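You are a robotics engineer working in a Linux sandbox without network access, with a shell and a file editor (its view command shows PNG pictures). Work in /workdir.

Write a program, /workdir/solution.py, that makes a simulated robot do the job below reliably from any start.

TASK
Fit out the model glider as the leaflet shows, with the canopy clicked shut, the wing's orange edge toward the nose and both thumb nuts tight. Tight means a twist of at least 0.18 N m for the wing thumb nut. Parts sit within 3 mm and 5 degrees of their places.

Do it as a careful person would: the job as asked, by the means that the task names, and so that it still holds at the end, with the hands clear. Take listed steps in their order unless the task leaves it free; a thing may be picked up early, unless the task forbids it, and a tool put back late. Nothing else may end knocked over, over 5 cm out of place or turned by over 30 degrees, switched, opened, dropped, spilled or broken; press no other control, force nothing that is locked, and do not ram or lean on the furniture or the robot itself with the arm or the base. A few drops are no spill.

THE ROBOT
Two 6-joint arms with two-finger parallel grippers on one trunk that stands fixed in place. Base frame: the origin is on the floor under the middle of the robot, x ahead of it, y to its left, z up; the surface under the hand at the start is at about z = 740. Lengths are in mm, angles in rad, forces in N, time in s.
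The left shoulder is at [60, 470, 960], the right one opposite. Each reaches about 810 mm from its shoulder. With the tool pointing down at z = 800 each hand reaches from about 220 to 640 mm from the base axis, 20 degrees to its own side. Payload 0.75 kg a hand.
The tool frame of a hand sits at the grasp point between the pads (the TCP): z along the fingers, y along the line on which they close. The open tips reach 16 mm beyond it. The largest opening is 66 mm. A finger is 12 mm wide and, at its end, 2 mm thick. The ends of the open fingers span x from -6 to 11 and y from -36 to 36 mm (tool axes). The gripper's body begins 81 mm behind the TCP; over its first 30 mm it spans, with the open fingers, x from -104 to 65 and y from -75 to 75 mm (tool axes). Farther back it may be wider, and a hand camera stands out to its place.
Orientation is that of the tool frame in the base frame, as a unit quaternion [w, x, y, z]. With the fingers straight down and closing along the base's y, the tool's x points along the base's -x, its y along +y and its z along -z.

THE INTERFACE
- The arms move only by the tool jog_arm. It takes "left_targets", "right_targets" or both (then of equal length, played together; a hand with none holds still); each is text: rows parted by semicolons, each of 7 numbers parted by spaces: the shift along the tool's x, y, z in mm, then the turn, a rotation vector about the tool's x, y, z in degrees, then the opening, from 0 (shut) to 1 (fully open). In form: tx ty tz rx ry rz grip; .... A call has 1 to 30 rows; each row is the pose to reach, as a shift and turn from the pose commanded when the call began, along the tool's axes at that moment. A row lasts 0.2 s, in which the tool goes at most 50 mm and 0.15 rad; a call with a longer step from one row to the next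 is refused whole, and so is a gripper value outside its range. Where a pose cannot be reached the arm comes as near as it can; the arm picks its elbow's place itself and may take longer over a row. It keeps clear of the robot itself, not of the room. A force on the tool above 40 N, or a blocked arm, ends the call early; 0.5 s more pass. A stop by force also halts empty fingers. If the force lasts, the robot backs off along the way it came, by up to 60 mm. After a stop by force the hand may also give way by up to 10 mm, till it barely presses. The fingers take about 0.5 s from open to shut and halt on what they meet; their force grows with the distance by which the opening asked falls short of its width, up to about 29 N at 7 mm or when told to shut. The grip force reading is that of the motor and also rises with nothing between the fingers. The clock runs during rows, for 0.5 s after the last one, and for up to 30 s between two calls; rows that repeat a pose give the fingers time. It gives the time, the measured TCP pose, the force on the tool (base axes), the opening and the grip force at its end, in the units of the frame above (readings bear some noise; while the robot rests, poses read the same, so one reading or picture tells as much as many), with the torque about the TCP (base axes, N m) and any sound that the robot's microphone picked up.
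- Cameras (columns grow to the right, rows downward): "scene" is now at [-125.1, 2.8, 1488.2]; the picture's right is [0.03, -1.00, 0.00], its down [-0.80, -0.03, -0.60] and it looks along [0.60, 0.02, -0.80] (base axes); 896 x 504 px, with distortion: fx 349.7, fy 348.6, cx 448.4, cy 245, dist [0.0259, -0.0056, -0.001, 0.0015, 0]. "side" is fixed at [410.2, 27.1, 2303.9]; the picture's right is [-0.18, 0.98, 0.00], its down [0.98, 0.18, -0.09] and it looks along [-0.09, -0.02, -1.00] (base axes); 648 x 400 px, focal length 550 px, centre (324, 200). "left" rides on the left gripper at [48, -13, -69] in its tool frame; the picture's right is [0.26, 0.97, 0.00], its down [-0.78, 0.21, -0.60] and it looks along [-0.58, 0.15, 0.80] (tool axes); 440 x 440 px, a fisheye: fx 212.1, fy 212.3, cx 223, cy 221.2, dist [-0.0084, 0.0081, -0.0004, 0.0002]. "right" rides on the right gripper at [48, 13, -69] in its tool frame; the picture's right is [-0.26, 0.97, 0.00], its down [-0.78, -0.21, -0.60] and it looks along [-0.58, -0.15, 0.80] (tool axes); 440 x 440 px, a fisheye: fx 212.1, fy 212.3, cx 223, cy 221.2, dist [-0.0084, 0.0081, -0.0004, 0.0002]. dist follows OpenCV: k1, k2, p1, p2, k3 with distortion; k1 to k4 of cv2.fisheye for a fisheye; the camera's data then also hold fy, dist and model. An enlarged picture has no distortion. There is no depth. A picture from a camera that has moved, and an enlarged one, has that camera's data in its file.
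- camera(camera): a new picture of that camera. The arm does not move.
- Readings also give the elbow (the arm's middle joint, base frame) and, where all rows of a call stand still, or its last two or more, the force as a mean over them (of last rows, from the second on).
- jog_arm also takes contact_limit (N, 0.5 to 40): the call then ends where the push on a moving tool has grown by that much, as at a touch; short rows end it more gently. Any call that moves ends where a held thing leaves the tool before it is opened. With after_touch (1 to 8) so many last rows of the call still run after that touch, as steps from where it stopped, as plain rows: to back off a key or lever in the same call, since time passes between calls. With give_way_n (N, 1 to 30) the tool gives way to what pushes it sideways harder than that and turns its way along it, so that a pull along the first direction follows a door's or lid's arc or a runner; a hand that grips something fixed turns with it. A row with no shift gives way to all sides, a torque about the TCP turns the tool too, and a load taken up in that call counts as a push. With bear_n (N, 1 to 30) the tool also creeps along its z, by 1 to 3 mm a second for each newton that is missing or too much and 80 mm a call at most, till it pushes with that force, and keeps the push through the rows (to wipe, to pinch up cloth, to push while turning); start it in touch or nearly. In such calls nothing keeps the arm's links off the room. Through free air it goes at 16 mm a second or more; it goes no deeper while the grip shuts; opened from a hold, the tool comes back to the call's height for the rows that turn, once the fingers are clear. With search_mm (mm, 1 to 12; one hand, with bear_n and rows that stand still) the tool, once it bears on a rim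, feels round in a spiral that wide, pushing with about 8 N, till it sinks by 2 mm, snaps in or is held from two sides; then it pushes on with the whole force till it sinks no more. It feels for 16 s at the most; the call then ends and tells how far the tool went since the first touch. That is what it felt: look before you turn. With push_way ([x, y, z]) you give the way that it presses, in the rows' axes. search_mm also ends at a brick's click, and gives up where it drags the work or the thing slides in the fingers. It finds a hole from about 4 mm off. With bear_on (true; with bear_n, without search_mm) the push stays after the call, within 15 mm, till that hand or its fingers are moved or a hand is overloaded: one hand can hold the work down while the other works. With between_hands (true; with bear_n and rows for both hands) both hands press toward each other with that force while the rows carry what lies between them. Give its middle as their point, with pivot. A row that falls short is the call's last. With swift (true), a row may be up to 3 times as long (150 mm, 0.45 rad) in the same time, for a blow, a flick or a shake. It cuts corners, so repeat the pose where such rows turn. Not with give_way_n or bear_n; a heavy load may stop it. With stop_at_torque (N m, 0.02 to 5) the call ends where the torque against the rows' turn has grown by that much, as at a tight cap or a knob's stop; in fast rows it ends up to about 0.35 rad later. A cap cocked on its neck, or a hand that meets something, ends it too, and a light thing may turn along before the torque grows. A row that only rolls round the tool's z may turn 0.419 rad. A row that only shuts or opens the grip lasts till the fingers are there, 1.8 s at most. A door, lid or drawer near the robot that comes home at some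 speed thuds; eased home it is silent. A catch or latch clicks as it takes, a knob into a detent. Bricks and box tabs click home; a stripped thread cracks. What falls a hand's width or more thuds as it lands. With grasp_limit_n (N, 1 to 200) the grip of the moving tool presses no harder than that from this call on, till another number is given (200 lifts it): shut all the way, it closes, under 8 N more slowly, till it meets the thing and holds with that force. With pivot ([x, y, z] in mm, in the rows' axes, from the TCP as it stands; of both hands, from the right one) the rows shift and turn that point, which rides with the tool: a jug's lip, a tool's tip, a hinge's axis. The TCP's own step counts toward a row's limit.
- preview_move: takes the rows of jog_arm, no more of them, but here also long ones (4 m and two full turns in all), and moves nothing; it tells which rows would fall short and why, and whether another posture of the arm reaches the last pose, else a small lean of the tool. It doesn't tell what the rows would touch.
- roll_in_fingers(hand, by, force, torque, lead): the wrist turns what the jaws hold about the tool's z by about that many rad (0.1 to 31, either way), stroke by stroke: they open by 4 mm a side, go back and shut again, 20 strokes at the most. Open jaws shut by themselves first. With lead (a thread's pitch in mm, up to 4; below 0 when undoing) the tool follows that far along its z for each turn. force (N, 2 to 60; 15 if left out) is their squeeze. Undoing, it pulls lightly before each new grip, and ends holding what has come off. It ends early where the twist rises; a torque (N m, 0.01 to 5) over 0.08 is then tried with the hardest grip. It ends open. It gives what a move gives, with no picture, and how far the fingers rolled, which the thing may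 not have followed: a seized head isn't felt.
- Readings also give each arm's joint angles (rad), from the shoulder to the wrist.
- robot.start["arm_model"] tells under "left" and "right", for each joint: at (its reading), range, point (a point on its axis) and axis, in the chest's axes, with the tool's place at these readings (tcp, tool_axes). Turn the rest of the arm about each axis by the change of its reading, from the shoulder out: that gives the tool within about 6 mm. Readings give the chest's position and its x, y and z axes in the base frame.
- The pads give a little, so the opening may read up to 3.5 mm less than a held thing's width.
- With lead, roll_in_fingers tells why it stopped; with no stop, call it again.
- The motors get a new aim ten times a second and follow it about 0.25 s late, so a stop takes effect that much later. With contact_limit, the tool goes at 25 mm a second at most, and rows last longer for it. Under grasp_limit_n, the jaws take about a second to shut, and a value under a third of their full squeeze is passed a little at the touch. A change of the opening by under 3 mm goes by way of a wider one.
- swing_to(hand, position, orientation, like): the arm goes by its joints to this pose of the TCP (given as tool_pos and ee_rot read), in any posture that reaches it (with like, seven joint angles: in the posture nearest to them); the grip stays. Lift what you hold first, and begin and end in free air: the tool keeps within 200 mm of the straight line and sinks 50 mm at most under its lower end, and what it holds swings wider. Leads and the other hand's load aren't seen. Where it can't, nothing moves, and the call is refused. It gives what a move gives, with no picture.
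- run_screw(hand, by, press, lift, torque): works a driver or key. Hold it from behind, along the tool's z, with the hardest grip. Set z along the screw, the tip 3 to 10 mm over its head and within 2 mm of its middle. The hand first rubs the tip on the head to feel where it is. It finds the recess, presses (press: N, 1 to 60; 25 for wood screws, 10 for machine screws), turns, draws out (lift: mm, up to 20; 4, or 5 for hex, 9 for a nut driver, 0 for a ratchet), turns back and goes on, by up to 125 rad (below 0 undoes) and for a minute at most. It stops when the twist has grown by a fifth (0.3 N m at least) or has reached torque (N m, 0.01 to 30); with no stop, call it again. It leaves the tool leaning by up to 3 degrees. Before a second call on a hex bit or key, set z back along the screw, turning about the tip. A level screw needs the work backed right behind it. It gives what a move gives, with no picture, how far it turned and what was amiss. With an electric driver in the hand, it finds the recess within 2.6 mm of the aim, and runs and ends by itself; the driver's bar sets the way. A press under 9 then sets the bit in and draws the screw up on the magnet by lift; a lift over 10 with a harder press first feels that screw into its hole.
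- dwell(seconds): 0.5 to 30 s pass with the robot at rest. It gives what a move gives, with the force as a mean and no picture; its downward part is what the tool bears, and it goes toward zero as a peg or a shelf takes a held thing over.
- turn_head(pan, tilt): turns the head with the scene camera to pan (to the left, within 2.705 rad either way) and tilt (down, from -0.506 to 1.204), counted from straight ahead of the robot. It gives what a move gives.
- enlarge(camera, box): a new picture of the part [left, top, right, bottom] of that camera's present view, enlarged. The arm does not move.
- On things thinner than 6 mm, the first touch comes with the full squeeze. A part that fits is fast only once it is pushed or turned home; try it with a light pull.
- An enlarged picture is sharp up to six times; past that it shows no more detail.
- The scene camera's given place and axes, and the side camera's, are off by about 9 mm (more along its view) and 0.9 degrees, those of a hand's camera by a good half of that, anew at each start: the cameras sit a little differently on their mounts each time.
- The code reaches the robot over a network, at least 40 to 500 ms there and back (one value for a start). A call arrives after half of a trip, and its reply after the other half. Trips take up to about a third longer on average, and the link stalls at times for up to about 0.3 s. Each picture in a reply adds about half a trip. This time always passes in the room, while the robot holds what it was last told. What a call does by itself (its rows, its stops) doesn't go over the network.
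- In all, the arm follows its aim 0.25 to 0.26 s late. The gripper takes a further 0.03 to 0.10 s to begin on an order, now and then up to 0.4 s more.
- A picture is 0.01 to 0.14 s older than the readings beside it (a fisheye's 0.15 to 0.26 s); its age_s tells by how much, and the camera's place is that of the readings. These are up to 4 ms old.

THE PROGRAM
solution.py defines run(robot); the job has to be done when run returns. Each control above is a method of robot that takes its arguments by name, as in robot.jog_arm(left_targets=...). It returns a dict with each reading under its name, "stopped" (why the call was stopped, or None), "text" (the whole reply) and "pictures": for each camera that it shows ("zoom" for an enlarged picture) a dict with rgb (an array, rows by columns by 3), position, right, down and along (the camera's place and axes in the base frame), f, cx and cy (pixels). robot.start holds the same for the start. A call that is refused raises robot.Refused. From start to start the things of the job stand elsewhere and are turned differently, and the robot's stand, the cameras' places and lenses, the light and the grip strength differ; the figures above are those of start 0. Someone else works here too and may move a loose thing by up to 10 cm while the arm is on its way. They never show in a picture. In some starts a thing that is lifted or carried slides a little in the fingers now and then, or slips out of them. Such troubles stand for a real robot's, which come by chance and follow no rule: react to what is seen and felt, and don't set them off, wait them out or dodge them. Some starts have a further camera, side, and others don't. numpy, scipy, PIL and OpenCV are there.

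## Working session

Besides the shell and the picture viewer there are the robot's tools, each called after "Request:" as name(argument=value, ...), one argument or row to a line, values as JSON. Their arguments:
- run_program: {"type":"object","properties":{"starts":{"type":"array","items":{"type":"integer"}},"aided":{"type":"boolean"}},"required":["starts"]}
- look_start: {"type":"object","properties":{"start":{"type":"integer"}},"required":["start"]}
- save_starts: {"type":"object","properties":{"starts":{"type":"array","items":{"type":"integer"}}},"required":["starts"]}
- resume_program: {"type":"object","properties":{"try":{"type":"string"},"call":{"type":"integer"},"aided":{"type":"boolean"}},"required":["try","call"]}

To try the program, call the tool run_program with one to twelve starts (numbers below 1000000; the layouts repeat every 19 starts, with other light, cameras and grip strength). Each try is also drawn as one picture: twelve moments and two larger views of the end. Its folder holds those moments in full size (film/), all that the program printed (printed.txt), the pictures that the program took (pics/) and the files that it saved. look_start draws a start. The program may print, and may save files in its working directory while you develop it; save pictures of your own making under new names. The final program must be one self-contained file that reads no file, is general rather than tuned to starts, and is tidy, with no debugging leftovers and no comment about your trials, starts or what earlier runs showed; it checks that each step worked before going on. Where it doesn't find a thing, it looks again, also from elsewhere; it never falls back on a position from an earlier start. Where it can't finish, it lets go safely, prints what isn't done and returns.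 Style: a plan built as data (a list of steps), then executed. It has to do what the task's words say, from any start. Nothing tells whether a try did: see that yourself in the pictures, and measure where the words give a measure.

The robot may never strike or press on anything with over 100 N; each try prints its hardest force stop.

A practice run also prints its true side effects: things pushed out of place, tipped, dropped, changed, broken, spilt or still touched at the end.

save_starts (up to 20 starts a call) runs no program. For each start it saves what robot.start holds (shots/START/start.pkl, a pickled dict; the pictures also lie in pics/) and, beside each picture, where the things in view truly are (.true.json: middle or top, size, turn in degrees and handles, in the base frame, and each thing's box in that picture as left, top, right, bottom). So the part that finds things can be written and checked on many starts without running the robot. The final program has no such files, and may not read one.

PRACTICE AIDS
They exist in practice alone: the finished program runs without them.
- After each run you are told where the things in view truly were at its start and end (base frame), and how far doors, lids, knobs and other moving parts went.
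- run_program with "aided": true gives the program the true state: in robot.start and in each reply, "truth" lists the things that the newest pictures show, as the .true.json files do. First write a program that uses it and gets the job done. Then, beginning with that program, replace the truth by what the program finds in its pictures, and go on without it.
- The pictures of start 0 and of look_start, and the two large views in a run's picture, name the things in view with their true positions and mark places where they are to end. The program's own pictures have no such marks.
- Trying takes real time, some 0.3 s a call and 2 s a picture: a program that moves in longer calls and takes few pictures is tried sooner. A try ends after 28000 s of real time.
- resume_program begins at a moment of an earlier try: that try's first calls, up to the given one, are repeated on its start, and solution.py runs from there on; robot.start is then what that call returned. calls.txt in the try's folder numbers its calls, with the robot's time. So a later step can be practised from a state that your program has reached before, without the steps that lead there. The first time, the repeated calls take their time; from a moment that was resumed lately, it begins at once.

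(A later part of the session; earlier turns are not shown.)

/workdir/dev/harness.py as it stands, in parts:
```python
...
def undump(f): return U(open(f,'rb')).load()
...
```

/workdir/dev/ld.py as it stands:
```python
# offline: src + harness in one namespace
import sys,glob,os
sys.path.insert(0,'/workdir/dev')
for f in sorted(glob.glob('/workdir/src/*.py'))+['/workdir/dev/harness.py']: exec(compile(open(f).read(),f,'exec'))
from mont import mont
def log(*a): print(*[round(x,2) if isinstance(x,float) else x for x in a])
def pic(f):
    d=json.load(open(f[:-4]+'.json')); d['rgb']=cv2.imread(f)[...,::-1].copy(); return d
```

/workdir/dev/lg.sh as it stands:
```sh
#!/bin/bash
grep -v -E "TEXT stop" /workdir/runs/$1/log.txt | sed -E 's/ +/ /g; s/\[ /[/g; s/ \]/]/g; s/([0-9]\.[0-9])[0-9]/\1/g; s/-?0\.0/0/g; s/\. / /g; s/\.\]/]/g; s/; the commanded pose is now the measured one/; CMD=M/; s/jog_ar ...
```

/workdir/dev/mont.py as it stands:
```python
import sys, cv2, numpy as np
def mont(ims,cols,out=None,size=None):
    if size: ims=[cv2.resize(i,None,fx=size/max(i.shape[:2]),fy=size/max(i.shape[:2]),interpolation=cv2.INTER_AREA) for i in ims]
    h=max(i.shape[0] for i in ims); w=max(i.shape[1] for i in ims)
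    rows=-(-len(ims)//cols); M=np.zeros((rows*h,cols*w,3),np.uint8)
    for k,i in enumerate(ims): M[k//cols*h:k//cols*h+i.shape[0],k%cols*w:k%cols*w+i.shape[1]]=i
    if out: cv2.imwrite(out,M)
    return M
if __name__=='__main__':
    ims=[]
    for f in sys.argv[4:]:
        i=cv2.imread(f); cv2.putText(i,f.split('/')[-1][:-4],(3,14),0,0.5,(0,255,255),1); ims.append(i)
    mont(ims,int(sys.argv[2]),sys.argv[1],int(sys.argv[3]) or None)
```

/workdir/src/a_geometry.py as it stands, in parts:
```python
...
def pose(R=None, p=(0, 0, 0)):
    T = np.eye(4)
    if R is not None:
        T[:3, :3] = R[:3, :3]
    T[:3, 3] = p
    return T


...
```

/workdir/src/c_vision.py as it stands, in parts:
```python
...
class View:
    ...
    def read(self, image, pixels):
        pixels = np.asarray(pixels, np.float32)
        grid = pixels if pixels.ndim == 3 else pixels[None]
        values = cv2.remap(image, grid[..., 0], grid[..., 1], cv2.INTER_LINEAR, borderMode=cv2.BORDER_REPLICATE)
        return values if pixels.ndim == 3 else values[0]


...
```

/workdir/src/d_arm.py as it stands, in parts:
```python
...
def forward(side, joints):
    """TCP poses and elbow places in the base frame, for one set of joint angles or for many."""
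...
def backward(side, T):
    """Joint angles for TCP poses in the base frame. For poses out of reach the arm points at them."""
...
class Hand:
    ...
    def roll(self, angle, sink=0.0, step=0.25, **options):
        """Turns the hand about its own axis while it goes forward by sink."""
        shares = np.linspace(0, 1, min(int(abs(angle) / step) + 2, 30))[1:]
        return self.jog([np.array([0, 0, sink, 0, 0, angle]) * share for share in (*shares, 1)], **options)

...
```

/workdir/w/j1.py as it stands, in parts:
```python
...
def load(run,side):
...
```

View /workdir/start0/pics/000_scene.png

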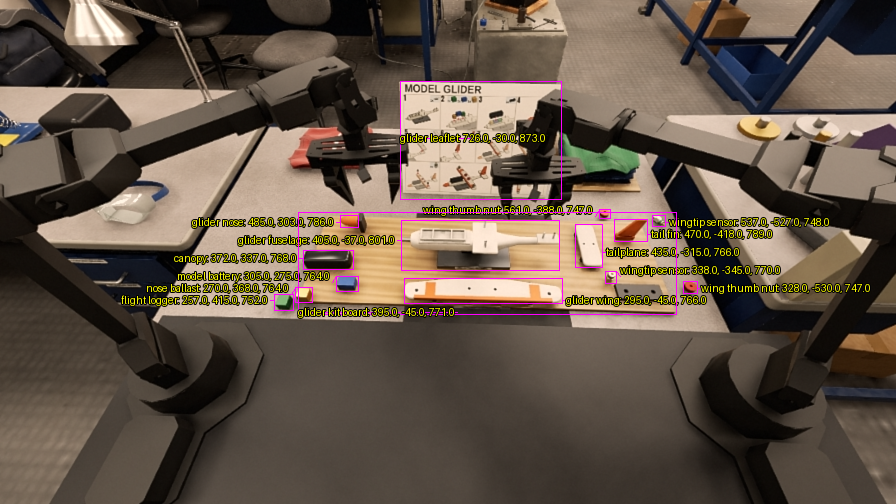

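```bash
cd /workdir; dev/lg.sh 011_start19 | awk '/===== nut0/{p=1} p' | cut -c1-220 | grep -v "creep" | head -70
```

```text
[67 106] ===== nut0
[67 106] plan_route nut 4.5 right z [0 -0.2 -0.9] w 25.5 stage [-110 -160 0]
[67 106] plan_route nut 4.4 right z [0.1 -0.1 -0.9] w 25.5 stage [-110 -160 0]
[69 114] look r d [-0.1 1.4 -1.7 0.1 0 0] fus [0 -0.6 0] sup 0.5
[70 114] confirm nut True (array([165.5, -342.3, -2.4]), 'up', array([0.1, 0, -0.9])) 0.8
[70 114] pick_up nut False gap 66.0 [2 0.7 3.1]
[70 114] plan_route nut 4.5 right z [0 -0.2 -0.9] w 25.5 stage [-110 -160 0]
[70 114] plan_route nut 19.3 right z [0.3 -0.3 -0.8] w 25.5 stage [-107.1 -166.9 12.9]
[72 122] look r d [0.3 0.6 0.4 0 -0.1 0] fus [0 -0.5 0] sup 0.3
[73 122] confirm nut True (array([-66.7, -483.9, -2.8]), 'up', array([0 , -0.1, -0.9])) 0.8
[73 122] pick_up nut False gap 66.0 [1.9 -0.7 4.2]
[73 122] plan_route nut 15.6 right z [-0.2 -0.5 -0.8] w 25.5 stage [-55.3 -194.7 12.9]
[73 122] plan_route nut 19.3 right z [0.3 -0.3 -0.8] w 25.5 stage [-107.1 -166.9 12.9]
[75 128] look r d [-0.1 0.2 -0.3 0 0 0] fus [0 -0.5 0] sup 0
[76 128] confirm nut True (array([-67.1, -484.8, -4.5]), 'up', array([-0., -0., 1])) 0.8
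[76 128] pick_up nut False gap 66.0 [-6.1 -1 2.7]
[76 128] plan_route nut 4.4 right z [0 -0.2 -0.9] w 25.5 stage [-110 -160 0]
[76 128] plan_route nut 19.3 right z [0.3 -0.3 -0.8] w 25.5 stage [-107.1 -166.9 12.9]
[78 135] look r d [0.4 0 0.1 -0 0 0] fus [0 -0.5 0] sup 0.3
[79 135] confirm nut True (array([-67.1, -484.8, -4.5]), 'up', array([-0., -0., 1])) 0.6
[82 140] look r d [0.1 -0.2 -0.1 0 0 0] fus [0 -0.5 0] sup 0
[85 144] grip 0 23.1 [-70.2 -488.2 -6.1]
[86 146] pick_up nut True gap 23.1 [-0.8 0.4 -6.3]
[88 151] look r d [0 0.5 -0.1 0.1 0 0] fus [0 -0.1 0] sup 0.6 hold [1.3 1.1 -0.4 -0.1 0.2 0] 0.6
[93 159] grip 34.1 34.1 [-115.0 -164.0 3.9]
[95 162] grip 66.0 66.0 [-116.7 -164.9 48.3]
[95 162] set_down right
[95 162] plan_route nut 0.4 right z [-0 -0 -1] w 25.5 stage None
[95 162] plan_route nut None
[97 168] look r d [-0.2 1.1 0.7 0 0 0.1] fus [0.1 -0.1 0] sup 0.8
[98 168] confirm nut True (array([-111.5, -161.2, 7.5]), 'up', array([-0., 0., 1])) 0.7
[102 175] look r d [-0.4 -0.4 -0.2 -0.1 0.1 -0] fus [0.1 -0.1 0] sup 0
[106 180] grip 0 23.1 [-112.2 -160.3 3.9]
[107 182] pick_up nut True gap 23.1 [-1.9 -0.6 -6.3]
[107 182] roll at [0.9 0.6 1.1 0 1.2 -2.2] axis off [2.6 0 19.0]
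[110 192] look r d [-0.1 0.1 -0.5 0 -0 0.1] fus [-0.1 -0.6 0] sup 0.5 hold [0 0.4 -0.7 -0.1 -0.2 0] 0.7
[110 192] look [3.4 -5.2 30.2] rot [-0.2 0.3 -0.6] F [-5.9 -9.1 -0.2]
[115 200] look r d [-0.1 0 -0.1 0 0 0] fus [-0.2 -0.6 0] sup 0.5 hold [-0.1 0 -0.3 0 -0.1 0] 0.8
[115 200] look [1.0 0.3 22.6] rot [0 -0.2 0.1] F [-7.1 -11 -0.1]
[119 205] look r d [0 0 0 0 0 0] fus [-0.2 -0.6 0] sup 0.5 hold [-0.1 0 -0.1 0 0 -0] 0.8
[119 205] look [-1.3 -1.8 15.1] rot [-0.9 0.5 0] F [-3.6 -6.2 0.1]
[123 210] look r d [-0 0.1 0 0 0 0] fus [-0.3 -0.7 0] sup 0.5 hold [0 0 -0.1 0 0 0] 0.8
[123 210] look [0.8 -1.2 17.4] rot [-1.1 0 -0.1] F [-6.9 -11.4 0]
[127 215] look r d [-0.2 0 0 0 0 0] fus [-0.2 -0.7 0] sup 0.5 hold [0 0 0 0 0 -0] 0.8
[127 215] look [0.2 -1.9 15.6] rot [-1.3 0.1 0] F [5.1 6.1 1.8]
[129 220] advance True [0 0.4 13.4] rot [-1.6 -0.2 0] F [-0.2 -0.9 3.6]
[130 220] look r d [0 0 0 -0 0 0] fus [-0.3 -0.6 0] sup 0.5 hold [0 0 0 0 0 -0] 0.8
[130 220] look [0.7 -1.5 13.6] rot [-1.4 -0.1 -0.1] F [-0.2 -0.9 3.6]
[131 223] ROLL [-1.5 -2.9 13.8] F [-5.7 -9.2 2.4] twist 0 roll -1.2 gap 23.1
[132 225] ROLL [-3.9 -3.3 13.6] F [-2.3 -2.8 3.4] twist 0.1 roll -0.2 gap 23.1
[133 227] ROLL [-6.1 -1.5 13.8] F [-5.8 -9.4 1.5] twist 0 roll 0.7 gap 23.1
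[134 229] ROLL [-5.7 2.4 13.3] F [7 9.7 6.1] twist 0.1 roll 1.7 gap 23.1
[135 231] ROLL [-4.5 3.4 13.4] F [-0.7 -2.1 4] twist 0 roll 2.7 gap 23.1
[136 231] look r d [-0.1 -0.1 -0.2 0 0 0] fus [-0.1 -0.5 0] sup 0.4 hold [0 0 0 0 0 0] 0.7
[136 231] look [-3.6 2.3 13.4] rot [-1.0 1.0 74.0] F [-0.7 -2.1 4]
[137 234] push 7 [-26.0 -4.1 103.1] [-3.8 -5.8 -0.6]
[137 234] PULL [-6.7 0.1 13.8] F [-3.8 -5.8 -0.6] twist 0 roll 2.7 gap 23.1
[138 236] push 7 [-23.8 -1.3 102.7] [-1.2 -1.8 4.5]
[138 236] BACK [-4.5 2.9 13.3] F [-1.2 -1.8 4.5] twist 0 roll 2.7 gap 23.1
[139 260] STOPPED roll_in_fingers the grip shut on nothing
[139 260] TEXT fingers rolled: 0
[139 260] TEXT strokes: 0
[139 260] RIF [-8.1 1.0 13.4] F [1.2 1.6 -0.2] twist 0 roll 2.0 gap 0
[140 261] grip 40 40 [-28.3 -2.8 102.8]
[142 264] grip 66 66.0 [-28.7 -3.9 141.2]
[143 264] look r d [0 0 0.3 0 -0 0] fus [-0.9 0.6 -0.7] sup 0.4
[144 264] measure_seating nut 0.1 [0.3 0.1 0.2] [-0.2 0.4 0]
[144 264] ===== nut1
[144 264] plan_route nut 19.5 right z [0.3 -0.3 -0.8] w 25.5 stage [-107.1 -166.9 12.9]
[146 274] look r d [-0.3 -0.1 -0.3 0 0 0] fus [-0.9 0.6 -0.7] sup 0
```

```bash
cd /workdir; dev/lg.sh 011_start8 | awk '/===== nose/{p=1} /===== tailplane/{p=0} p' | cut -c1-200 | grep -v "creep" | head -70
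```

```text
[73 108] ===== nose
[73 108] plan_route nose 0 left z [0 0 -1] w 32 stage None
[75 115] look l d [0.7 -1.4 -0.6 -0.1 -0.1 -0.1] fus [-0.6 -2.9 0] sup 0
[76 115] confirm nose True (array([90.1, 348.1, 33.4]), 'up', array([0, -1 , 0])) 0.9
[79 120] look l d [-0.1 -0.4 0 0 0 0] fus [-0.6 -2.9 0] sup 0
[83 125] grip 0 30.9 [90.4 335.3 28.5]
[85 129] pick_up nose True gap 30.9 [-0.1 -1.5 -5.3]
[87 132] look l d [-0.2 -0.9 0.1 0 0 -0.1] fus [-0.6 -2.0 0] sup 0.5 hold [-0.2 -1.7 -0.4 -0.1 0 0.3] 0.7
[87 132] look [-0.5 -10.6 30.4] rot [0.2 0 0.4] F [0.6 -0.5 3.2]
[90 139] look r d [-1.3 -1.9 -1.1 -0.1 0 0] fus [0 -1.5 0] sup 0.7
[94 146] push 3 [13.8 -6.4 79.1] [-0.1 -2.2 6.7]
[95 147] push 3 [13.9 -6.3 79.1] [-6.8 -10.7 9.2]
[96 149] push 3 [13.9 -6.2 79.0] [-2.2 -4.6 13]
[97 150] push 3 [14.1 -6.1 79.0] [-2.6 -5 16.1]
[98 152] push 3 [14.4 -5.6 79.1] [-3 -5.5 19.1]
[99 153] push 3 [14.4 -5.5 79.2] [-4.8 -7.7 21.2]
[100 155] push 3 [15.3 -4.4 79.1] [-3.7 -6.6 23.1]
[101 155] look l d [0.1 0 0.2 0 0 0] fus [0.5 -0.4 0] sup 0.6 hold [0 -0.1 0 0 0 0.1] 0.8
[101 155] look [-2.8 5.0 35.5] rot [0.1 0.4 0] F [0.8 -1.4 3.3]
[103 157] look l d [0 0 0 0 0 0] fus [0.6 -0.3 0] sup 0.6 hold [0 0 0 0 0 0] 0.8
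[103 157] look [-0.7 0.1 30.4] rot [0 0.3 0] F [-4.3 4.3 0.2]
[107 162] look l d [0 0 0 0 0 0] fus [0.6 -0.2 0] sup 0.6 hold [0 0 0 0 0 0] 0.8
[107 162] look [-1.9 0.1 28.0] rot [0.1 0.2 0] F [0.2 0.3 -0.9]
[111 166] look l d [-0.3 0 -0.2 0 0 0] fus [0.7 0 0] sup 0.6 hold [0 0 0 0 0 0] 0.7
[111 166] look [-1.7 -0.1 28.6] rot [0.6 0.1 -0.1] F [-5.4 5.4 0.1]
[115 171] look l d [0.3 0 0 -0 0 0] fus [0.7 0 0] sup 0.5 hold [0 0 0 0 -0 0] 0.8
[115 171] look [-1.3 0.2 27.1] rot [0.7 0.7 0.3] F [-6.2 5.7 1.4]
[118 177] advance True [1.2 0.4 20.4] rot [-0.1 0 -0.1] F [0 1.5 0.7]
[119 177] look l d [-0.1 0 0 0 0 0] fus [0.8 0.2 0] sup 0.5 hold [0 0 0 0 -0 0] 0.8
[119 177] look [0 0.1 22.0] rot [0 0.1 -0.1] F [0 1.5 0.7]
[121 179] look l d [0 0 0.1 0 0 0] fus [0.8 0.3 0] sup 0.6 hold [0 0 0 0 0 0] 0.8
[121 179] look [-0.7 0.8 34.4] rot [0 0.3 -0.4] F [6.3 -5.9 -3.5]
[125 184] look l d [-0.1 -0.1 0 0 0 0] fus [0.9 0.5 0] sup 0.6 hold [0 0 0 0 -0 0] 0.8
[125 184] look [-2.2 0 31.9] rot [-0.4 -0.7 0.1] F [7 -3.7 -2.7]
[129 189] look l d [0 -0.1 0 0 0 -0] fus [1 0.7 0] sup 0.6 hold [0 0 0 0 0 0] 0.7
[129 189] look [-1.3 -0.5 29] rot [-0.8 -1.3 -0.3] F [3.2 -2.1 -3.1]
[133 193] look l d [0 0 0 0 0 0] fus [1.0 0.8 0] sup 0.6 hold [0 0 0 0 -0 0] 0.7
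[133 193] look [-3.7 0 29.4] rot [-0.6 -0.8 -0.2] F [1.8 0.2 -2.7]
[137 198] look l d [-0.1 -0.1 0 0 0 0] fus [1.0 0.9 0] sup 0.6 hold [0 0 0 0 -0 0] 0.7
[137 198] look [-1.6 -0.4 29.5] rot [-0.5 -1.5 0] F [4.8 -2.4 -2.4]
[141 205] advance False [0.6 -1.1 22.8] rot [-1.4 -2.3 -0.1] F [2.8 -0 -1.2]
[142 205] look l d [0 -0 0 0 0 0] fus [1.2 1.0 0] sup 0.5 hold [0 0 0 0 -0 0] 0.8
[142 205] look [-0.7 -1.1 24.6] rot [-1.2 -2.3 -0.2] F [2.8 -0 -1.2]
[143 217] STOPPED row 3 (left hand): it sank and bears again, or is held from two sides; CMD=M
[143 217] TEXT the left tool went since the first touch: [0, -24.0, -2.3]
[143 217] feel_for_mouth [0.1 -0 -1.1] rot [-0.9 -2.2 1.0] F [-2.5 10.1 -0.1]
[144 217] look l d [0 0 0 0 0 0] fus [1.0 0.8 0.2] sup 0.4 hold [0 -0.2 0.1 1.0 0 0] 0.8
[144 217] look [-0.2 -0.3 0.4] rot [0 -2.1 0.8] F [-2.5 10.1 -0.1]
[145 219] advance True [1.0 -0.7 -1.0] rot [-1.3 -1.2 0.3] F [0.3 -1.5 0]
[146 219] look l d [0 0 0 0 0 0] fus [1.0 0.9 0.2] sup 0.4 hold [0 -0.5 -0.1 1.1 0 0] 0.8
[146 219] look [0.1 -0.5 0.3] rot [-0.1 -1.1 0.1] F [0.3 -1.5 0]
[147 222] push 6 [12.0 186.2 53.1] [-7.9 6.7 0.8]
[147 222] NOSE [1.2 -0.4 -2.2] rot [0 -0.9 0.1] F [-7.9 6.7 0.8] helper [15.3 -4.4 79.1]
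[148 222] look l d [0 0 0.1 0 -0 -0] fus [1.0 0.8 0.1] sup 0.4 hold [0 0.5 0 -0.2 -0 0] 0.8
[148 222] look [0.1 -0.2 0.2] rot [-0.2 -0.8 0] F [-7.9 6.7 0.8]
[149 224] relaxed [1.1 -0.1 -1.6] rot [-0.3 -1 0.1] F [3.2 -1.7 2.1]
[150 225] grip 41.9 42.0 [12.0 186.1 52.6]
[152 228] grip 66.0 65.9 [10.2 187.1 97.8]
[153 228] look l d [-0.1 0 -0.1 0 0 0] fus [0.9 1.0 0.1] sup 0.4
[154 228] measure_seating nose 0.8 [0 0.1 0.5] [0 -0.2 0]
[161 239] grip 66.0 65.7 [15.4 -3.3 124.6]
```

```bash
cd /workdir; dev/lg.sh 011_start3 | awk '/===== nose/{p=1} /===== wing/{p=0} p' | cut -c1-170 | grep -v -E "creep|look [lr] d" | head -60; dev/lg.sh 011_start3 | awk '/===== nose/{p=1} /===== wing/{p=0} p' | grep -E "look [lr] d" | sed -E 's/ d \[[^]]*\]//; s/hold.*//' | tr '\n' ' '
```

```text
[10 17] ===== nose
[10 17] plan_route nose 0 left z [-0 0 -1] w 32 stage None
[14 26] confirm nose True (array([90 , 348.1, 33.6]), 'up', array([0, -1 , 0])) 0.9
[23 40] grip 0 31.0 [90.1 334.0 32.9]
[25 44] pick_up nose True gap 31.0 [-0.2 0.5 -4.9]
[27 47] look [-1.6 -14.6 30.6] rot [-0.5 -0.4 -0.7] F [1.2 0.8 2.6]
[32 57] push 3 [8.9 -6.3 77.7] [3.9 2.5 11.4]
[33 58] push 3 [8.9 -6.3 77.7] [1.8 1.2 14.3]
[34 60] push 3 [9.1 -6.2 77.7] [-2.8 -3.4 16.1]
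[35 61] push 3 [9.4 -5.8 77.8] [-1.7 -1.7 19.4]
[36 63] push 3 [9.9 -5.3 77.7] [-4.2 -3.8 21.1]
[37 64] push 3 [10.8 -4.8 77.8] [-3.2 -4.1 23.3]
[38 64] look [2.8 -0.9 33.9] rot [-0.1 -0.4 0] F [-6.4 4.8 2.3]
[42 69] look [0.5 0 30.9] rot [0 -0.3 -0.2] F [-10 8.5 0.3]
[45 72] look [0.2 -0.2 28.3] rot [-0.1 -0.4 -0.2] F [-6.5 6.7 1.2]
[49 76] look [0 0.9 26.6] rot [0.1 0 -0.1] F [-2.4 2.5 1.8]
[53 80] look [-0.1 -0.3 27.1] rot [0.6 0.1 0] F [-10 9.1 0.9]
[56 85] advance False [0.3 0.2 21.5] rot [0 -0.1 0.3] F [-12 12.1 1]
[57 85] look [0.5 0.2 22.9] rot [0 0 0.2] F [-12 12.1 1]
[59 88] look [0.3 1.2 32.5] rot [0.1 0.1 0.1] F [11.7 -10.8 -3.9]
[63 92] look [-0.4 0.4 32.3] rot [-0.3 -0.1 -0.3] F [3.9 -4.3 -4.3]
[67 97] look [-0.1 0 29.9] rot [-0.8 -1.3 0] F [11.2 -9.8 -3.3]
[71 101] look [0.7 -0.5 28.0] rot [-1.2 -1.7 -0.3] F [8.5 -6.2 -3.5]
[75 105] look [0.2 -0.3 28.8] rot [-1.1 -1.7 -0.1] F [10.3 -8 -2.2]
[78 109] advance False [-0.7 -0.3 23.9] rot [-1.9 -1.8 -0.1] F [3 -1.7 -2.3]
[79 109] look [-0.4 -0.4 25.5] rot [-1.8 -1.8 -0.1] F [3 -1.7 -2.3]
[80 122] STOPPED row 3 (left hand): it sank and bears again, or is held from two sides; CMD=M
[80 122] TEXT the left tool went since the first touch: [-3.8, -11.3, -1.7]
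[80 122] feel_for_mouth [-2.4 -2.3 12.0] rot [0.3 -1.5 2.4] F [-3.2 13.3 -0.4]
[81 122] look [0 0.8 15.0] rot [10.2 -1.1 2.4] F [-3.2 13.3 -0.4]
[85 130] advance True [-0.4 0.3 0.4] rot [0.5 3.0 -0.2] F [2.4 -2.9 1]
[86 130] look [0 0.4 2.3] rot [0 3.0 -0.4] F [2.4 -2.9 1]
[87 132] push 6 [9.0 185.0 57.6] [-11.8 9.8 0.6]
[87 132] NOSE [-0.3 0.7 0] rot [0.1 3.2 -0.5] F [-11.8 9.8 0.6] helper [10.8 -4.8 77.8]
[88 134] push 6 [10.9 183.2 57.8] [-13.6 13.3 3]
[88 134] NOSE [1.5 0.6 -1.8] rot [0.4 3.2 -0.3] F [-13.6 13.3 3] helper [10.8 -4.8 77.8]
[89 134] look [0.3 0.8 0.5] rot [0.2 3.3 0] F [-13.6 13.3 3]
[90 137] push 6 [14.2 181.3 57.4] [-13.5 15.2 3.3]
[90 137] NOSE [3.1 1.0 -3.2] rot [0.3 3.1 0.1] F [-13.5 15.2 3.3] helper [10.8 -4.8 77.8]
[91 138] push 6 [18.3 178.4 57.4] [-13.4 15.8 3.4]
[91 138] NOSE [7.2 1.0 -6.1] rot [0.4 3.0 0.4] F [-13.4 15.8 3.4] helper [10.8 -4.8 77.8]
[92 138] look [0.6 0.8 -3.3] rot [0.4 3.0 2.1] F [-13.4 15.8 3.4]
[93 141] push 6 [20.7 174.2 57.9] [-12.8 16.6 3.4]
[93 141] NOSE [2.9 0.5 -8.8] rot [0.3 2.9 2.2] F [-12.8 16.6 3.4] helper [10.8 -4.8 77.8]
[94 143] push 6 [22.3 169.0 57.8] [-12.9 17 3.8]
[94 143] NOSE [4.7 0.6 -14.0] rot [0.4 2.8 2.4] F [-12.9 17 3.8] helper [10.8 -4.8 77.8]
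[95 143] look [0.6 0.5 -11.9] rot [0.5 2.8 3.1] F [-12.9 17 3.8]
[96 145] push 6 [23.5 163.7 57.9] [-13.2 17.3 3.5]
[96 145] NOSE [1.7 0.6 -18.8] rot [0.4 2.8 3.2] F [-13.2 17.3 3.5] helper [10.8 -4.8 77.8]
[97 147] push 6 [24.1 157.7 57.8] [-13.2 18.3 3.4]
[97 147] NOSE [2.6 0.6 -24.8] rot [0.4 2.8 3.4] F [-13.2 18.3 3.4] helper [10.8 -4.8 77.8]
[98 147] look [0.3 0.5 -23.8] rot [0.4 2.7 3.7] F [-13.2 18.3 3.4]
[99 147] look [0.3 0.5 -23.9] rot [0.4 2.7 3.6] F [-13.2 18.3 3.4]
[104 155] relaxed [-3.7 0.3 -25.9] rot [-0.2 2.2 3.8] F [14.4 -9.6 0.2]
[105 156] grip 42.0 42.4 [14 154.0 55.6]
[107 159] grip 66.0 65.9 [9.7 153.1 97.3]
[109 159] measure_seating nose 0 [0.3 0 0] [0 -0.4 -0]
[116 169] grip 66.0 65.9 [12.7 -4.0 126.2]
[13 26] look l fus [-0.9 -1.4 0] sup 0 [19 33] look l fus [-0.9 -1.4 0] sup 0 [27 47] look l fus [-0.8 -1.0 0] sup 0.6  [30 53] look r fus [-0.6 -1.0 0] sup 0.7 [38 64] look l fus [-0.5 0.1 -0.1] sup 0.5  [42 69] look l fus [-0.3 0.2 -0.1] sup 0.6  [45 72] look l fus [-0.3 0.2 -0.1] sup 0.6  [49 76] look l fus [-0.2 0.3 -0.1] sup 0.5  [53 80] look l fus [-0.2 0.4 -0.1] sup 0.5  [57 85] look l fus [0 0.7 -0.1] sup 0.5  [59 88] look l fus [0 0.7 -0.1] sup 0.6  [63 92] look l fus [0 0.9 -0.1] sup 0.6  [67 97] look l fus [0.2 0.9 -0.1] sup 0.6  [71 101] look l fus [0.3 1 -0.1] sup 0.6  [75 105] look l fus [0.4 1.0 0] sup 0.6  [79 109] look l fus [0.6 1.0 0] sup 0.6  [81 122] look l fus [0.6 1.1 0.5] sup 0.5  [86 130] look l fus [0.8 1.0 0.6] sup 0.5  [89 134] look l fus [1.4 0.5 0.2] sup 0.5  [92 138] look l fus [3.6 -0.6 -1.3] sup 0.3  [95 143] look l fus [5.4 -0.9 -2.3] sup 0.2  [98 147] look l fus [7.0 -0.2 -2.7] sup 0.2  [99 147] look l fus [7.1 -0.2 -2.7] sup 0.2  [108 159] look l fus [6.3 -0.2 -0.9] sup 0.3 
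```

```bash
cd /workdir; cat > w/q1.py <<'E'
exec(open('/workdir/dev/ld.py').read())
calls=pickle.load(open('/workdir/runs/011_start8/calls.pkl','rb'))
D={'left':[],'right':[]}
for n,name,k,r in calls:
    for s in D:
        if s+'_tool_pos' in r:
            T=pose(Rotation.from_quat(np.roll(r[s+'_ee_rot'],-1)).as_matrix(),r[s+'_tool_pos'])
            q=np.delete(r[s+'_joint angles'],2)
            D[s].append(np.r_[1000*(q-backward(s,T)),forward(s,q)[0][:3,3]-T[:3,3]])
for s in D: print(s,np.mean(D[s],0),np.std(D[s],0))
print(calls[20][3].keys()); print(calls[20][3]['text'])
E
python3 w/q1.py; ls runs/011_start12/ck/zoom00{36,39,42,45}.pkl; cat > w/q2.py <<'E'
exec(open('/workdir/dev/ld.py').read())
ims=[]
for K in (12,2,17):
    fs=sorted(glob.glob(f'/workdir/runs/011_start{K}/ck/zoom*.pkl'))[-8:]
    ims.append(np.hstack([cv2.resize(undump(f)[1].rgb[...,::-1],(200,200),interpolation=cv2.INTER_AREA) for f in fs]))
cv2.imwrite('/workdir/w/m.png',np.vstack(ims))
E
python3 w/q2.py
```

```text
left [-0.13  0.01  0.15  0.31  0.27 -0.83 -0.06 -0.   -0.05] [0.85 0.84 1.   1.26 1.24 1.36 0.27 0.26 0.32]
right [ 0.08 -0.06 -0.19 -0.33  0.63 -0.62 -0.05 -0.07  0.09] [0.75 0.77 1.22 1.27 1.37 1.1  0.26 0.3  0.36]
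dict_keys(['stopped', 'text', 't', 'left_tool_pos', 'left_ee_rot', 'left_wrist_force', 'left_wrist_torque', 'left_finger_gap', 'left_grip_force', 'left_joint angles', 'left_elbow', 'right_tool_pos', 'right_ee_rot', 'right_wrist_force', 'right_wrist_torque', 'right_finger_gap', 'right_grip_force', 'right_joint angles', 'right_elbow', "left joints allow a turn about the tool's z of", 'chest position', 'chest axes', 'head pan, tilt'])
t: 35.9
left_tool_pos: [394.4, 475.1, 768.8]
left_ee_rot: [-0.011, 0.145, 0.989, 0.011]
left_wrist_force: [5.4, -1.1, -4.9]
left_wrist_torque: [0.03, 0.12, 0.09]
left_finger_gap: 62.0
left_grip_force: 0.0
left_joint angles: [0.0, 0.386, 0.0, 2.154, -0.045, 0.623, -0.257]
left_elbow: [228.0, 470.0, 1216.2]
right_tool_pos: [351.3, -468.5, 1064.3]
right_ee_rot: [0.026, -0.002, 1.0, 0.002]
right_wrist_force: [4.9, 0.4, 0.8]
right_wrist_torque: [-0.07, 0.01, 0.08]
right_finger_gap: 65.9
right_grip_force: 0.0
right_joint angles: [0.002, -0.258, 0.0, 1.834, 0.003, 1.513, -0.002]
right_elbow: [41.0, -470.0, 1264.9]
left joints allow a turn about the tool's z of: [2.793, -3.316]
chest position: [-0.2, -0.0, 960.1]
chest axes: [[1.0, 0.0, 0.0], [0.0, 1.0, 0.0], [0.0, 0.0, 1.0]]
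head pan, tilt: [0.143, 0.948]
runs/011_start12/ck/zoom0036.pkl
runs/011_start12/ck/zoom0039.pkl
runs/011_start12/ck/zoom0042.pkl
runs/011_start12/ck/zoom0045.pkl
```

View /workdir/w/m.png

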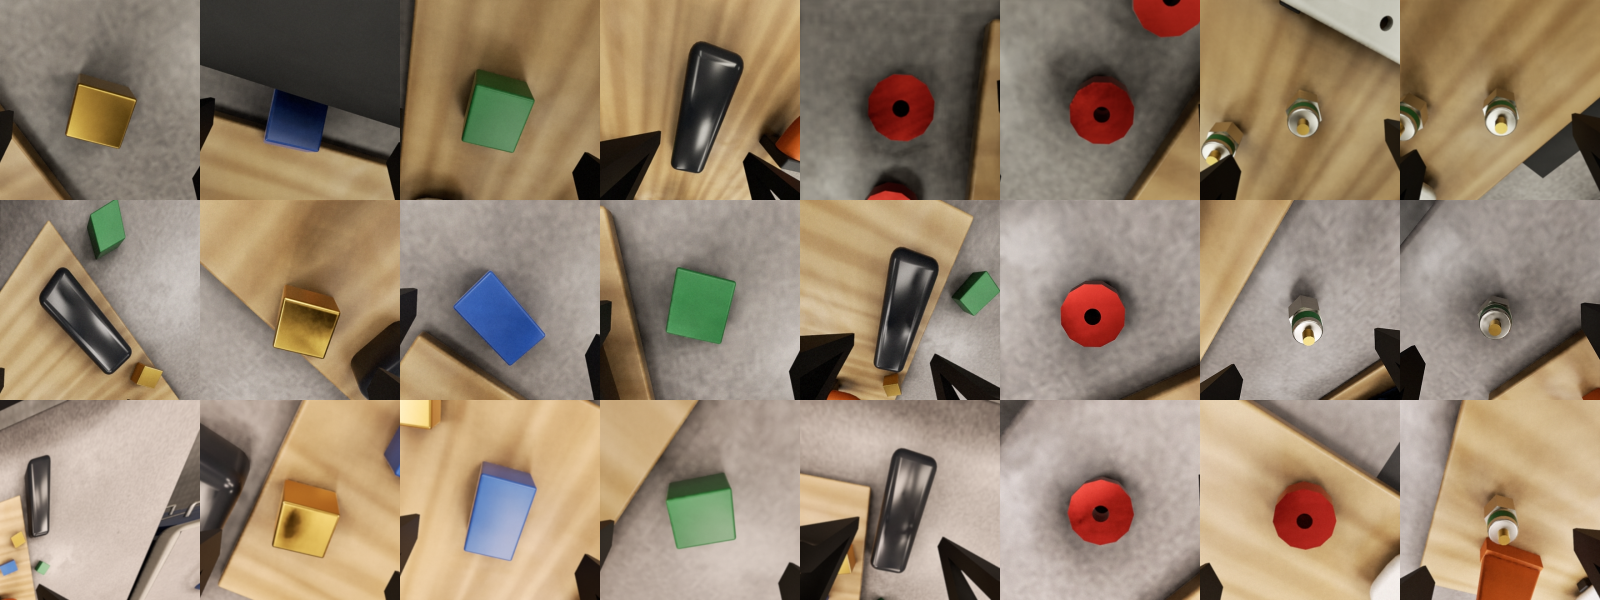

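```bash
cd /workdir; cat > w/q1.py <<'E'
import pickle,glob
for f in sorted(glob.glob('/workdir/runs/0*/calls.pkl')):
    for c in pickle.load(open(f,'rb')):
        if len(c)==4 and isinstance(c[3],dict) and c[3].get('heard'): print(f.split('/')[3],c[0],c[1],c[3]['heard'],{k:v for k,v in c[2].items() if 'targets' not in k}, c[3]['left_wrist_force'])
E
python3 w/q1.py; dev/lg.sh 011_start8 | awk '/===== canopy/{p=1} /===== nose/{p=0} p' | cut -c1-170 | grep -v -E "look [lr] d" | tail -32; ls runs/011_start8 runs/011_start8/film; ls shots/0/pics w/*.png; find . -name "*leaf*" | head
```

```text
009_start0 120 jog_arm snap {'bear_n': 6, 'search_mm': 4, 'push_way': [-0.08031449820884753, 0.06798013091180932, 0.9944487333083968]} [3.8, -4.5, 3.2]
009_start8 128 jog_arm snap {} [-4.1, 3.3, 16.0]
009_start8 133 jog_arm pop {} [1.2, -1.1, -4.6]
011_start0 388 jog_arm snap {} [2.5, -2.6, 9.4]
011_start8 48 jog_arm snap {} [-1.7, 3.7, 11.9]
[34 56] look [0 -1.5 13.2] rot [-1.0 -1.1 -0.1] F [8.4 -9.2 -2.4]
[35 58] creep l [-0.4 1.7 1.0 -0.4 -0.9 0.1] [-2.9 4.6 1.1]
[36 60] creep l [1.1 -1.3 0.1 -0.8 -0.5 0] [-7.8 8.9 0.1]
[37 61] creep l [0.6 -1.1 -0.7 -0.8 -0.5 -0.1] [3.1 -2.9 0.9]
[38 61] look [-0.6 -2.4 9.0] rot [-0.8 -0.5 -0.1] F [3.1 -2.9 0.9]
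[39 63] creep l [0.2 2.5 -0.9 0.2 -0.4 0.1] [-3.2 5.6 1]
[40 65] creep l [-0.9 2.0 -0.6 0.3 0.1 0.1] [-7.3 8.4 0.9]
[41 66] creep l [-0.7 0 0 0 0.2 0] [-8.4 8.7 0]
[42 66] look [-2.1 -1.4 9.8] rot [0 0.2 0] F [-8.4 8.7 0]
[43 68] creep l [2 0.3 0.2 0.5 -0.1 0.2] [-7.9 9.2 -0.2]
[44 70] creep l [0.8 -0.4 0.8 0.4 0.2 -0.1] [-1.3 1.8 2.9]
[45 72] creep l [0.7 1.0 -0.5 0.8 0.6 0] [-5.3 7.4 0.7]
[45 72] advance True [0.5 1.2 2.4] rot [0.8 0.6 0] F [-5.3 7.4 0.7]
[46 72] look [-0.6 0 2.4] rot [0.7 0.6 0] F [-5.3 7.4 0.7]
[47 74] creep l [1.7 0.1 0.5 0.8 0.4 -0.2] [-2 3 2.7]
[47 74] advance True [1.6 0.3 0.5] rot [0.8 0.4 -0.2] F [-2 3 2.7]
[48 76] TEXT heard: snap
[48 76] push 9 [11.0 93.0 89.8] [-1.6 3.3 12]
[49 78] push 7.2 [10.9 93.0 89.7] [-4.5 5.8 4.8]
[49 78] push_home [1.4 0.9 -1.2] rot [0.8 0.4 -0.2] F [-4.5 5.8 4.8]
[50 78] look [0 -0.3 -1.1] rot [0.1 0.4 -0.2] F [-4.5 5.8 4.8]
[51 80] grip 50.2 50.3 [11 93.1 88.1]
[53 83] grip 66.0 65.9 [10.3 92.7 132.2]
[55 83] measure_seating canopy 0.8 [-0.3 0 -1.0] [-0.2 1.1 0]
[59 90] creep l [0.8 1.2 1.4 0 -0.1 0.1] [-4.7 4.8 4.2]
[60 92] creep l [0.9 1.2 1.3 0 -0.1 0.1] [1.6 -2.2 9.4]
[61 93] push 3 [10.4 92.7 110.3] [-2.9 2.9 10.6]
[62 95] push 3 [10.6 92.7 110.2] [-1.2 0.4 15.5]
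[63 96] push 3 [10.7 92.7 110.2] [-2.6 2.3 18.4]
[64 98] push 3 [10.7 92.4 110.2] [-4 3.7 21.5]
[71 108] grip 66.0 65.7 [4.9 97.5 143.6]
[73 108] measure_seating canopy 0.8 [-0.2 0.1 -0.4] [-0.1 0.6 -0.1]
runs/011_start8:
calls.pkl
calls.txt
ck
film
film.png
log.txt
pics
printed.txt
solution.py

runs/011_start8/film:
00_0s.png
01_26s.png
02_44s.png
03_66s.png
04_89s.png
05_106s.png
06_139s.png
07_164s.png
08_205s.png
09_258s.png
10_303s.png
11_368s.png
w/all.png
w/m.png
w/m2.png

shots/0/pics:
000_left.json
000_left.png
000_left.true.json
000_right.json
000_right.png
000_right.true.json
000_scene.json
000_scene.png
000_scene.true.json
000_side.json
000_side.png
000_side.true.json
```

```bash
cd /workdir; dev/lg.sh 011_start27 | awk '/===== sensor0/{p=1} p' | cut -c1-170 | grep -v -E "look [lr] d" | tail -28; dev/lg.sh 011_start27 | awk '/===== wing/{p=1} /===== nut0/{p=0} p' | cut -c1-170 | grep -v -E "look [lr] d" | tail -36
```

```text
[127 241] creep r [-0.1 -0.6 -2.2 0.3 1.0 -0.1] [-0.4 2.5 1]
[128 242] creep r [-0.1 -0.8 -2.6 0.2 1.0 -0.2] [-1.1 -4.3 2]
[129 244] creep r [-0.3 -0.8 -2.9 0.2 1.0 0] [1.9 5.9 -3]
[130 244] look [-1.4 -0.8 10.1] rot [0.1 1.2 0.1] F [1.9 5.9 -3]
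[131 247] creep r [0 -0.2 0 0.5 1 0.1] [3.7 11.3 -2.5]
[132 248] creep r [0.3 -0.4 0.1 0.5 1 0.1] [3.3 7.9 -3.3]
[133 250] creep r [0.8 0.4 1.6 0.4 -0.3 0.2] [5.3 10.9 -1.8]
[134 250] look [0.8 0.8 12.1] rot [0.3 -0.3 0.3] F [5.3 10.9 -1.8]
[135 252] creep r [0.5 1.0 1.2 0.6 -0.3 0.3] [4.7 10.4 -3.1]
[136 254] creep r [0.1 0 0.3 0.4 -0.3 -0.1] [5.2 11.2 -2]
[137 255] creep r [0 -0.1 0.4 0.4 -0.3 -0.1] [3.5 9.9 -1.8]
[138 255] look [0 -0.2 10.3] rot [0.4 -0.2 0] F [3.5 9.9 -1.8]
[139 258] creep r [-0.1 0.7 2.4 0.8 -0.3 0] [3.5 9 -0.9]
[140 260] creep r [-0.7 0.4 1.3 0.8 -0.8 0.4] [3.8 9.3 -0.4]
[141 261] creep r [0.4 0 1.5 1.1 -1.1 0] [3.5 9 -0.4]
[141 261] advance True [0.6 0.2 4.5] rot [1.1 -1.1 0] F [3.5 9 -0.4]
[142 261] look [0.5 -0.4 4.5] rot [1 -1.1 0.2] F [3.5 9 -0.4]
[143 264] creep r [-0.9 0.4 1.9 1.4 -0.8 0.1] [3 8.4 -1]
[144 267] creep r [-0.5 -1.0 -0.9 1.2 -1.1 0.3] [0.5 1 3.3]
[144 267] advance True [-0.3 -0.7 -0.9] rot [1.2 -1.1 0.3] F [0.5 1 3.3]
[145 269] push 2 [-141.1 4.0 84.3] [0.6 0.8 3.4]
[146 270] push 1.6 [-141.1 3.2 83.4] [-0.7 -3.7 1.7]
[146 270] push_home [-0.2 -1.5 -3.7] rot [0.9 -1.1 0.4] F [-0.7 -3.7 1.7]
[147 270] look [1 -1.9 -3.8] rot [0.8 -1.0 0.6] F [-0.7 -3.7 1.7]
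[148 273] grip 26.8 26.8 [-141.2 0.7 82.0]
[150 276] grip 66.0 65.8 [-140.8 2.3 127.5]
[152 276] measure_seating sensor 0.5 [0 -0.2 0.6] [-0.4 0.1 -0.2]
[153 283] wall 593.3 561.2 30.1
[25 55] look [-1.8 0.8 42.9] rot [-0.1 0.7 -0.4] F [0.7 0.1 2.4]
[27 59] creep r [-0.5 0 -0.4 -0.2 0 -0.1] [1.7 0.7 3.4]
[28 61] creep r [-0.7 0 -0.9 -0.3 0 -0.1] [-0.1 -0.9 2.4]
[29 62] creep r [0.3 -0.7 -2.0 -0.4 -0.2 -0.1] [-1.8 -4.5 1.2]
[30 62] look [-1 -0.1 26.6] rot [-0.5 -0.4 0] F [-1.8 -4.5 1.2]
[31 64] creep r [1.9 0.7 0.4 -0.2 -0.8 -0.1] [2.5 4 1.6]
[32 66] creep r [-0.6 -2.2 -1.4 -0.8 -0.1 -0.6] [-3.6 -6.9 -0.3]
[33 67] creep r [0 1.5 -1.0 0 -0.4 0] [1.5 4 1.6]
[34 67] look [-1.0 2.7 24.7] rot [0 -0.5 0.1] F [1.5 4 1.6]
[35 70] creep r [2.4 -0.3 0.1 -0.4 -1.0 -0.3] [-0.2 -1.9 0]
[36 72] creep r [0.4 -0.8 -1.4 -0.6 -0.5 -0.2] [2.2 4.7 0.7]
[37 73] creep r [-0.5 -0.3 -1.2 -0.6 -0.1 -0.1] [-1.7 -5.8 -0.9]
[38 73] look [-1.7 0.2 24.3] rot [-0.6 -0.3 0] F [-1.7 -5.8 -0.9]
[39 76] creep r [0.9 -0.4 0.1 -0.6 -0.5 -0.4] [-4 -8.3 -0.4]
[40 77] creep r [-0.1 0.3 -0.2 -0.4 -0.2 -0.7] [-0.3 -3.5 -0.7]
[41 79] creep r [-0.1 0.3 -0.1 -0.4 -0.2 -0.7] [-3 -5.9 -1.6]
[42 79] look [-1.2 0.8 25.4] rot [-0.3 -0.4 -0.5] F [-3 -5.9 -1.6]
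[43 82] creep r [1.2 -0.5 -0.3 -1.3 -0.7 0.2] [-4.2 -8.2 0.1]
[44 84] creep r [0.3 -1.2 -1.8 -1.5 -0.1 0] [-4.7 -11.3 0.3]
[45 86] creep r [0.5 0.1 -0.2 -1.1 -0.1 0] [-2.1 -4.8 1.3]
[45 86] advance True [0.5 0 18.8] rot [-1.1 -0.1 0] F [-2.1 -4.8 1.3]
[46 86] look [-0.6 0.8 18.2] rot [-0.9 -0.1 0] F [-2.1 -4.8 1.3]
[47 89] creep r [1.4 -0.2 -1.4 -1.3 -0.2 0] [-3.2 -7.3 0.8]
[48 91] creep r [0.8 0 0.2 -1.1 0.2 -0.2] [-1.2 -3.4 1.4]
[49 92] creep r [0.7 -0.1 -1.8 -1.3 0.5 -0.1] [-3 -7 1.2]
[49 92] advance True [0.7 -0.3 8.0] rot [-1.3 0.5 -0.1] F [-3 -7 1.2]
[49 92] push_home [0.7 -0.3 8.0] rot [-1.3 0.5 -0.1] F [-3 -7 1.2]
[50 92] look [-0.5 0.4 7.8] rot [-1.2 0.3 -0.1] F [-3 -7 1.2]
[51 96] grip 66.0 66.0 [-7.6 -5.8 88.7]
[53 99] grip 66.0 66.0 [-8.6 -6.3 129.3]
[54 99] measure_seating wing 0.8 [0 0 0] [-0.3 0.5 0]
[58 107] creep r [-1.6 1.9 1.8 -0.1 -0.6 0.4] [2.7 6.6 8.1]
[59 108] creep r [-1.5 2.0 2.0 -0.2 -0.9 0.2] [-3.1 -3 6.5]
[60 110] push 3 [8.6 -3.3 87.9] [-1.5 -0.5 10.2]
[66 119] grip 66.0 65.6 [6.6 -6.8 119.5]
[67 119] measure_seating wing 0.7 [0 0 -0.3] [0 0.4 0]
```

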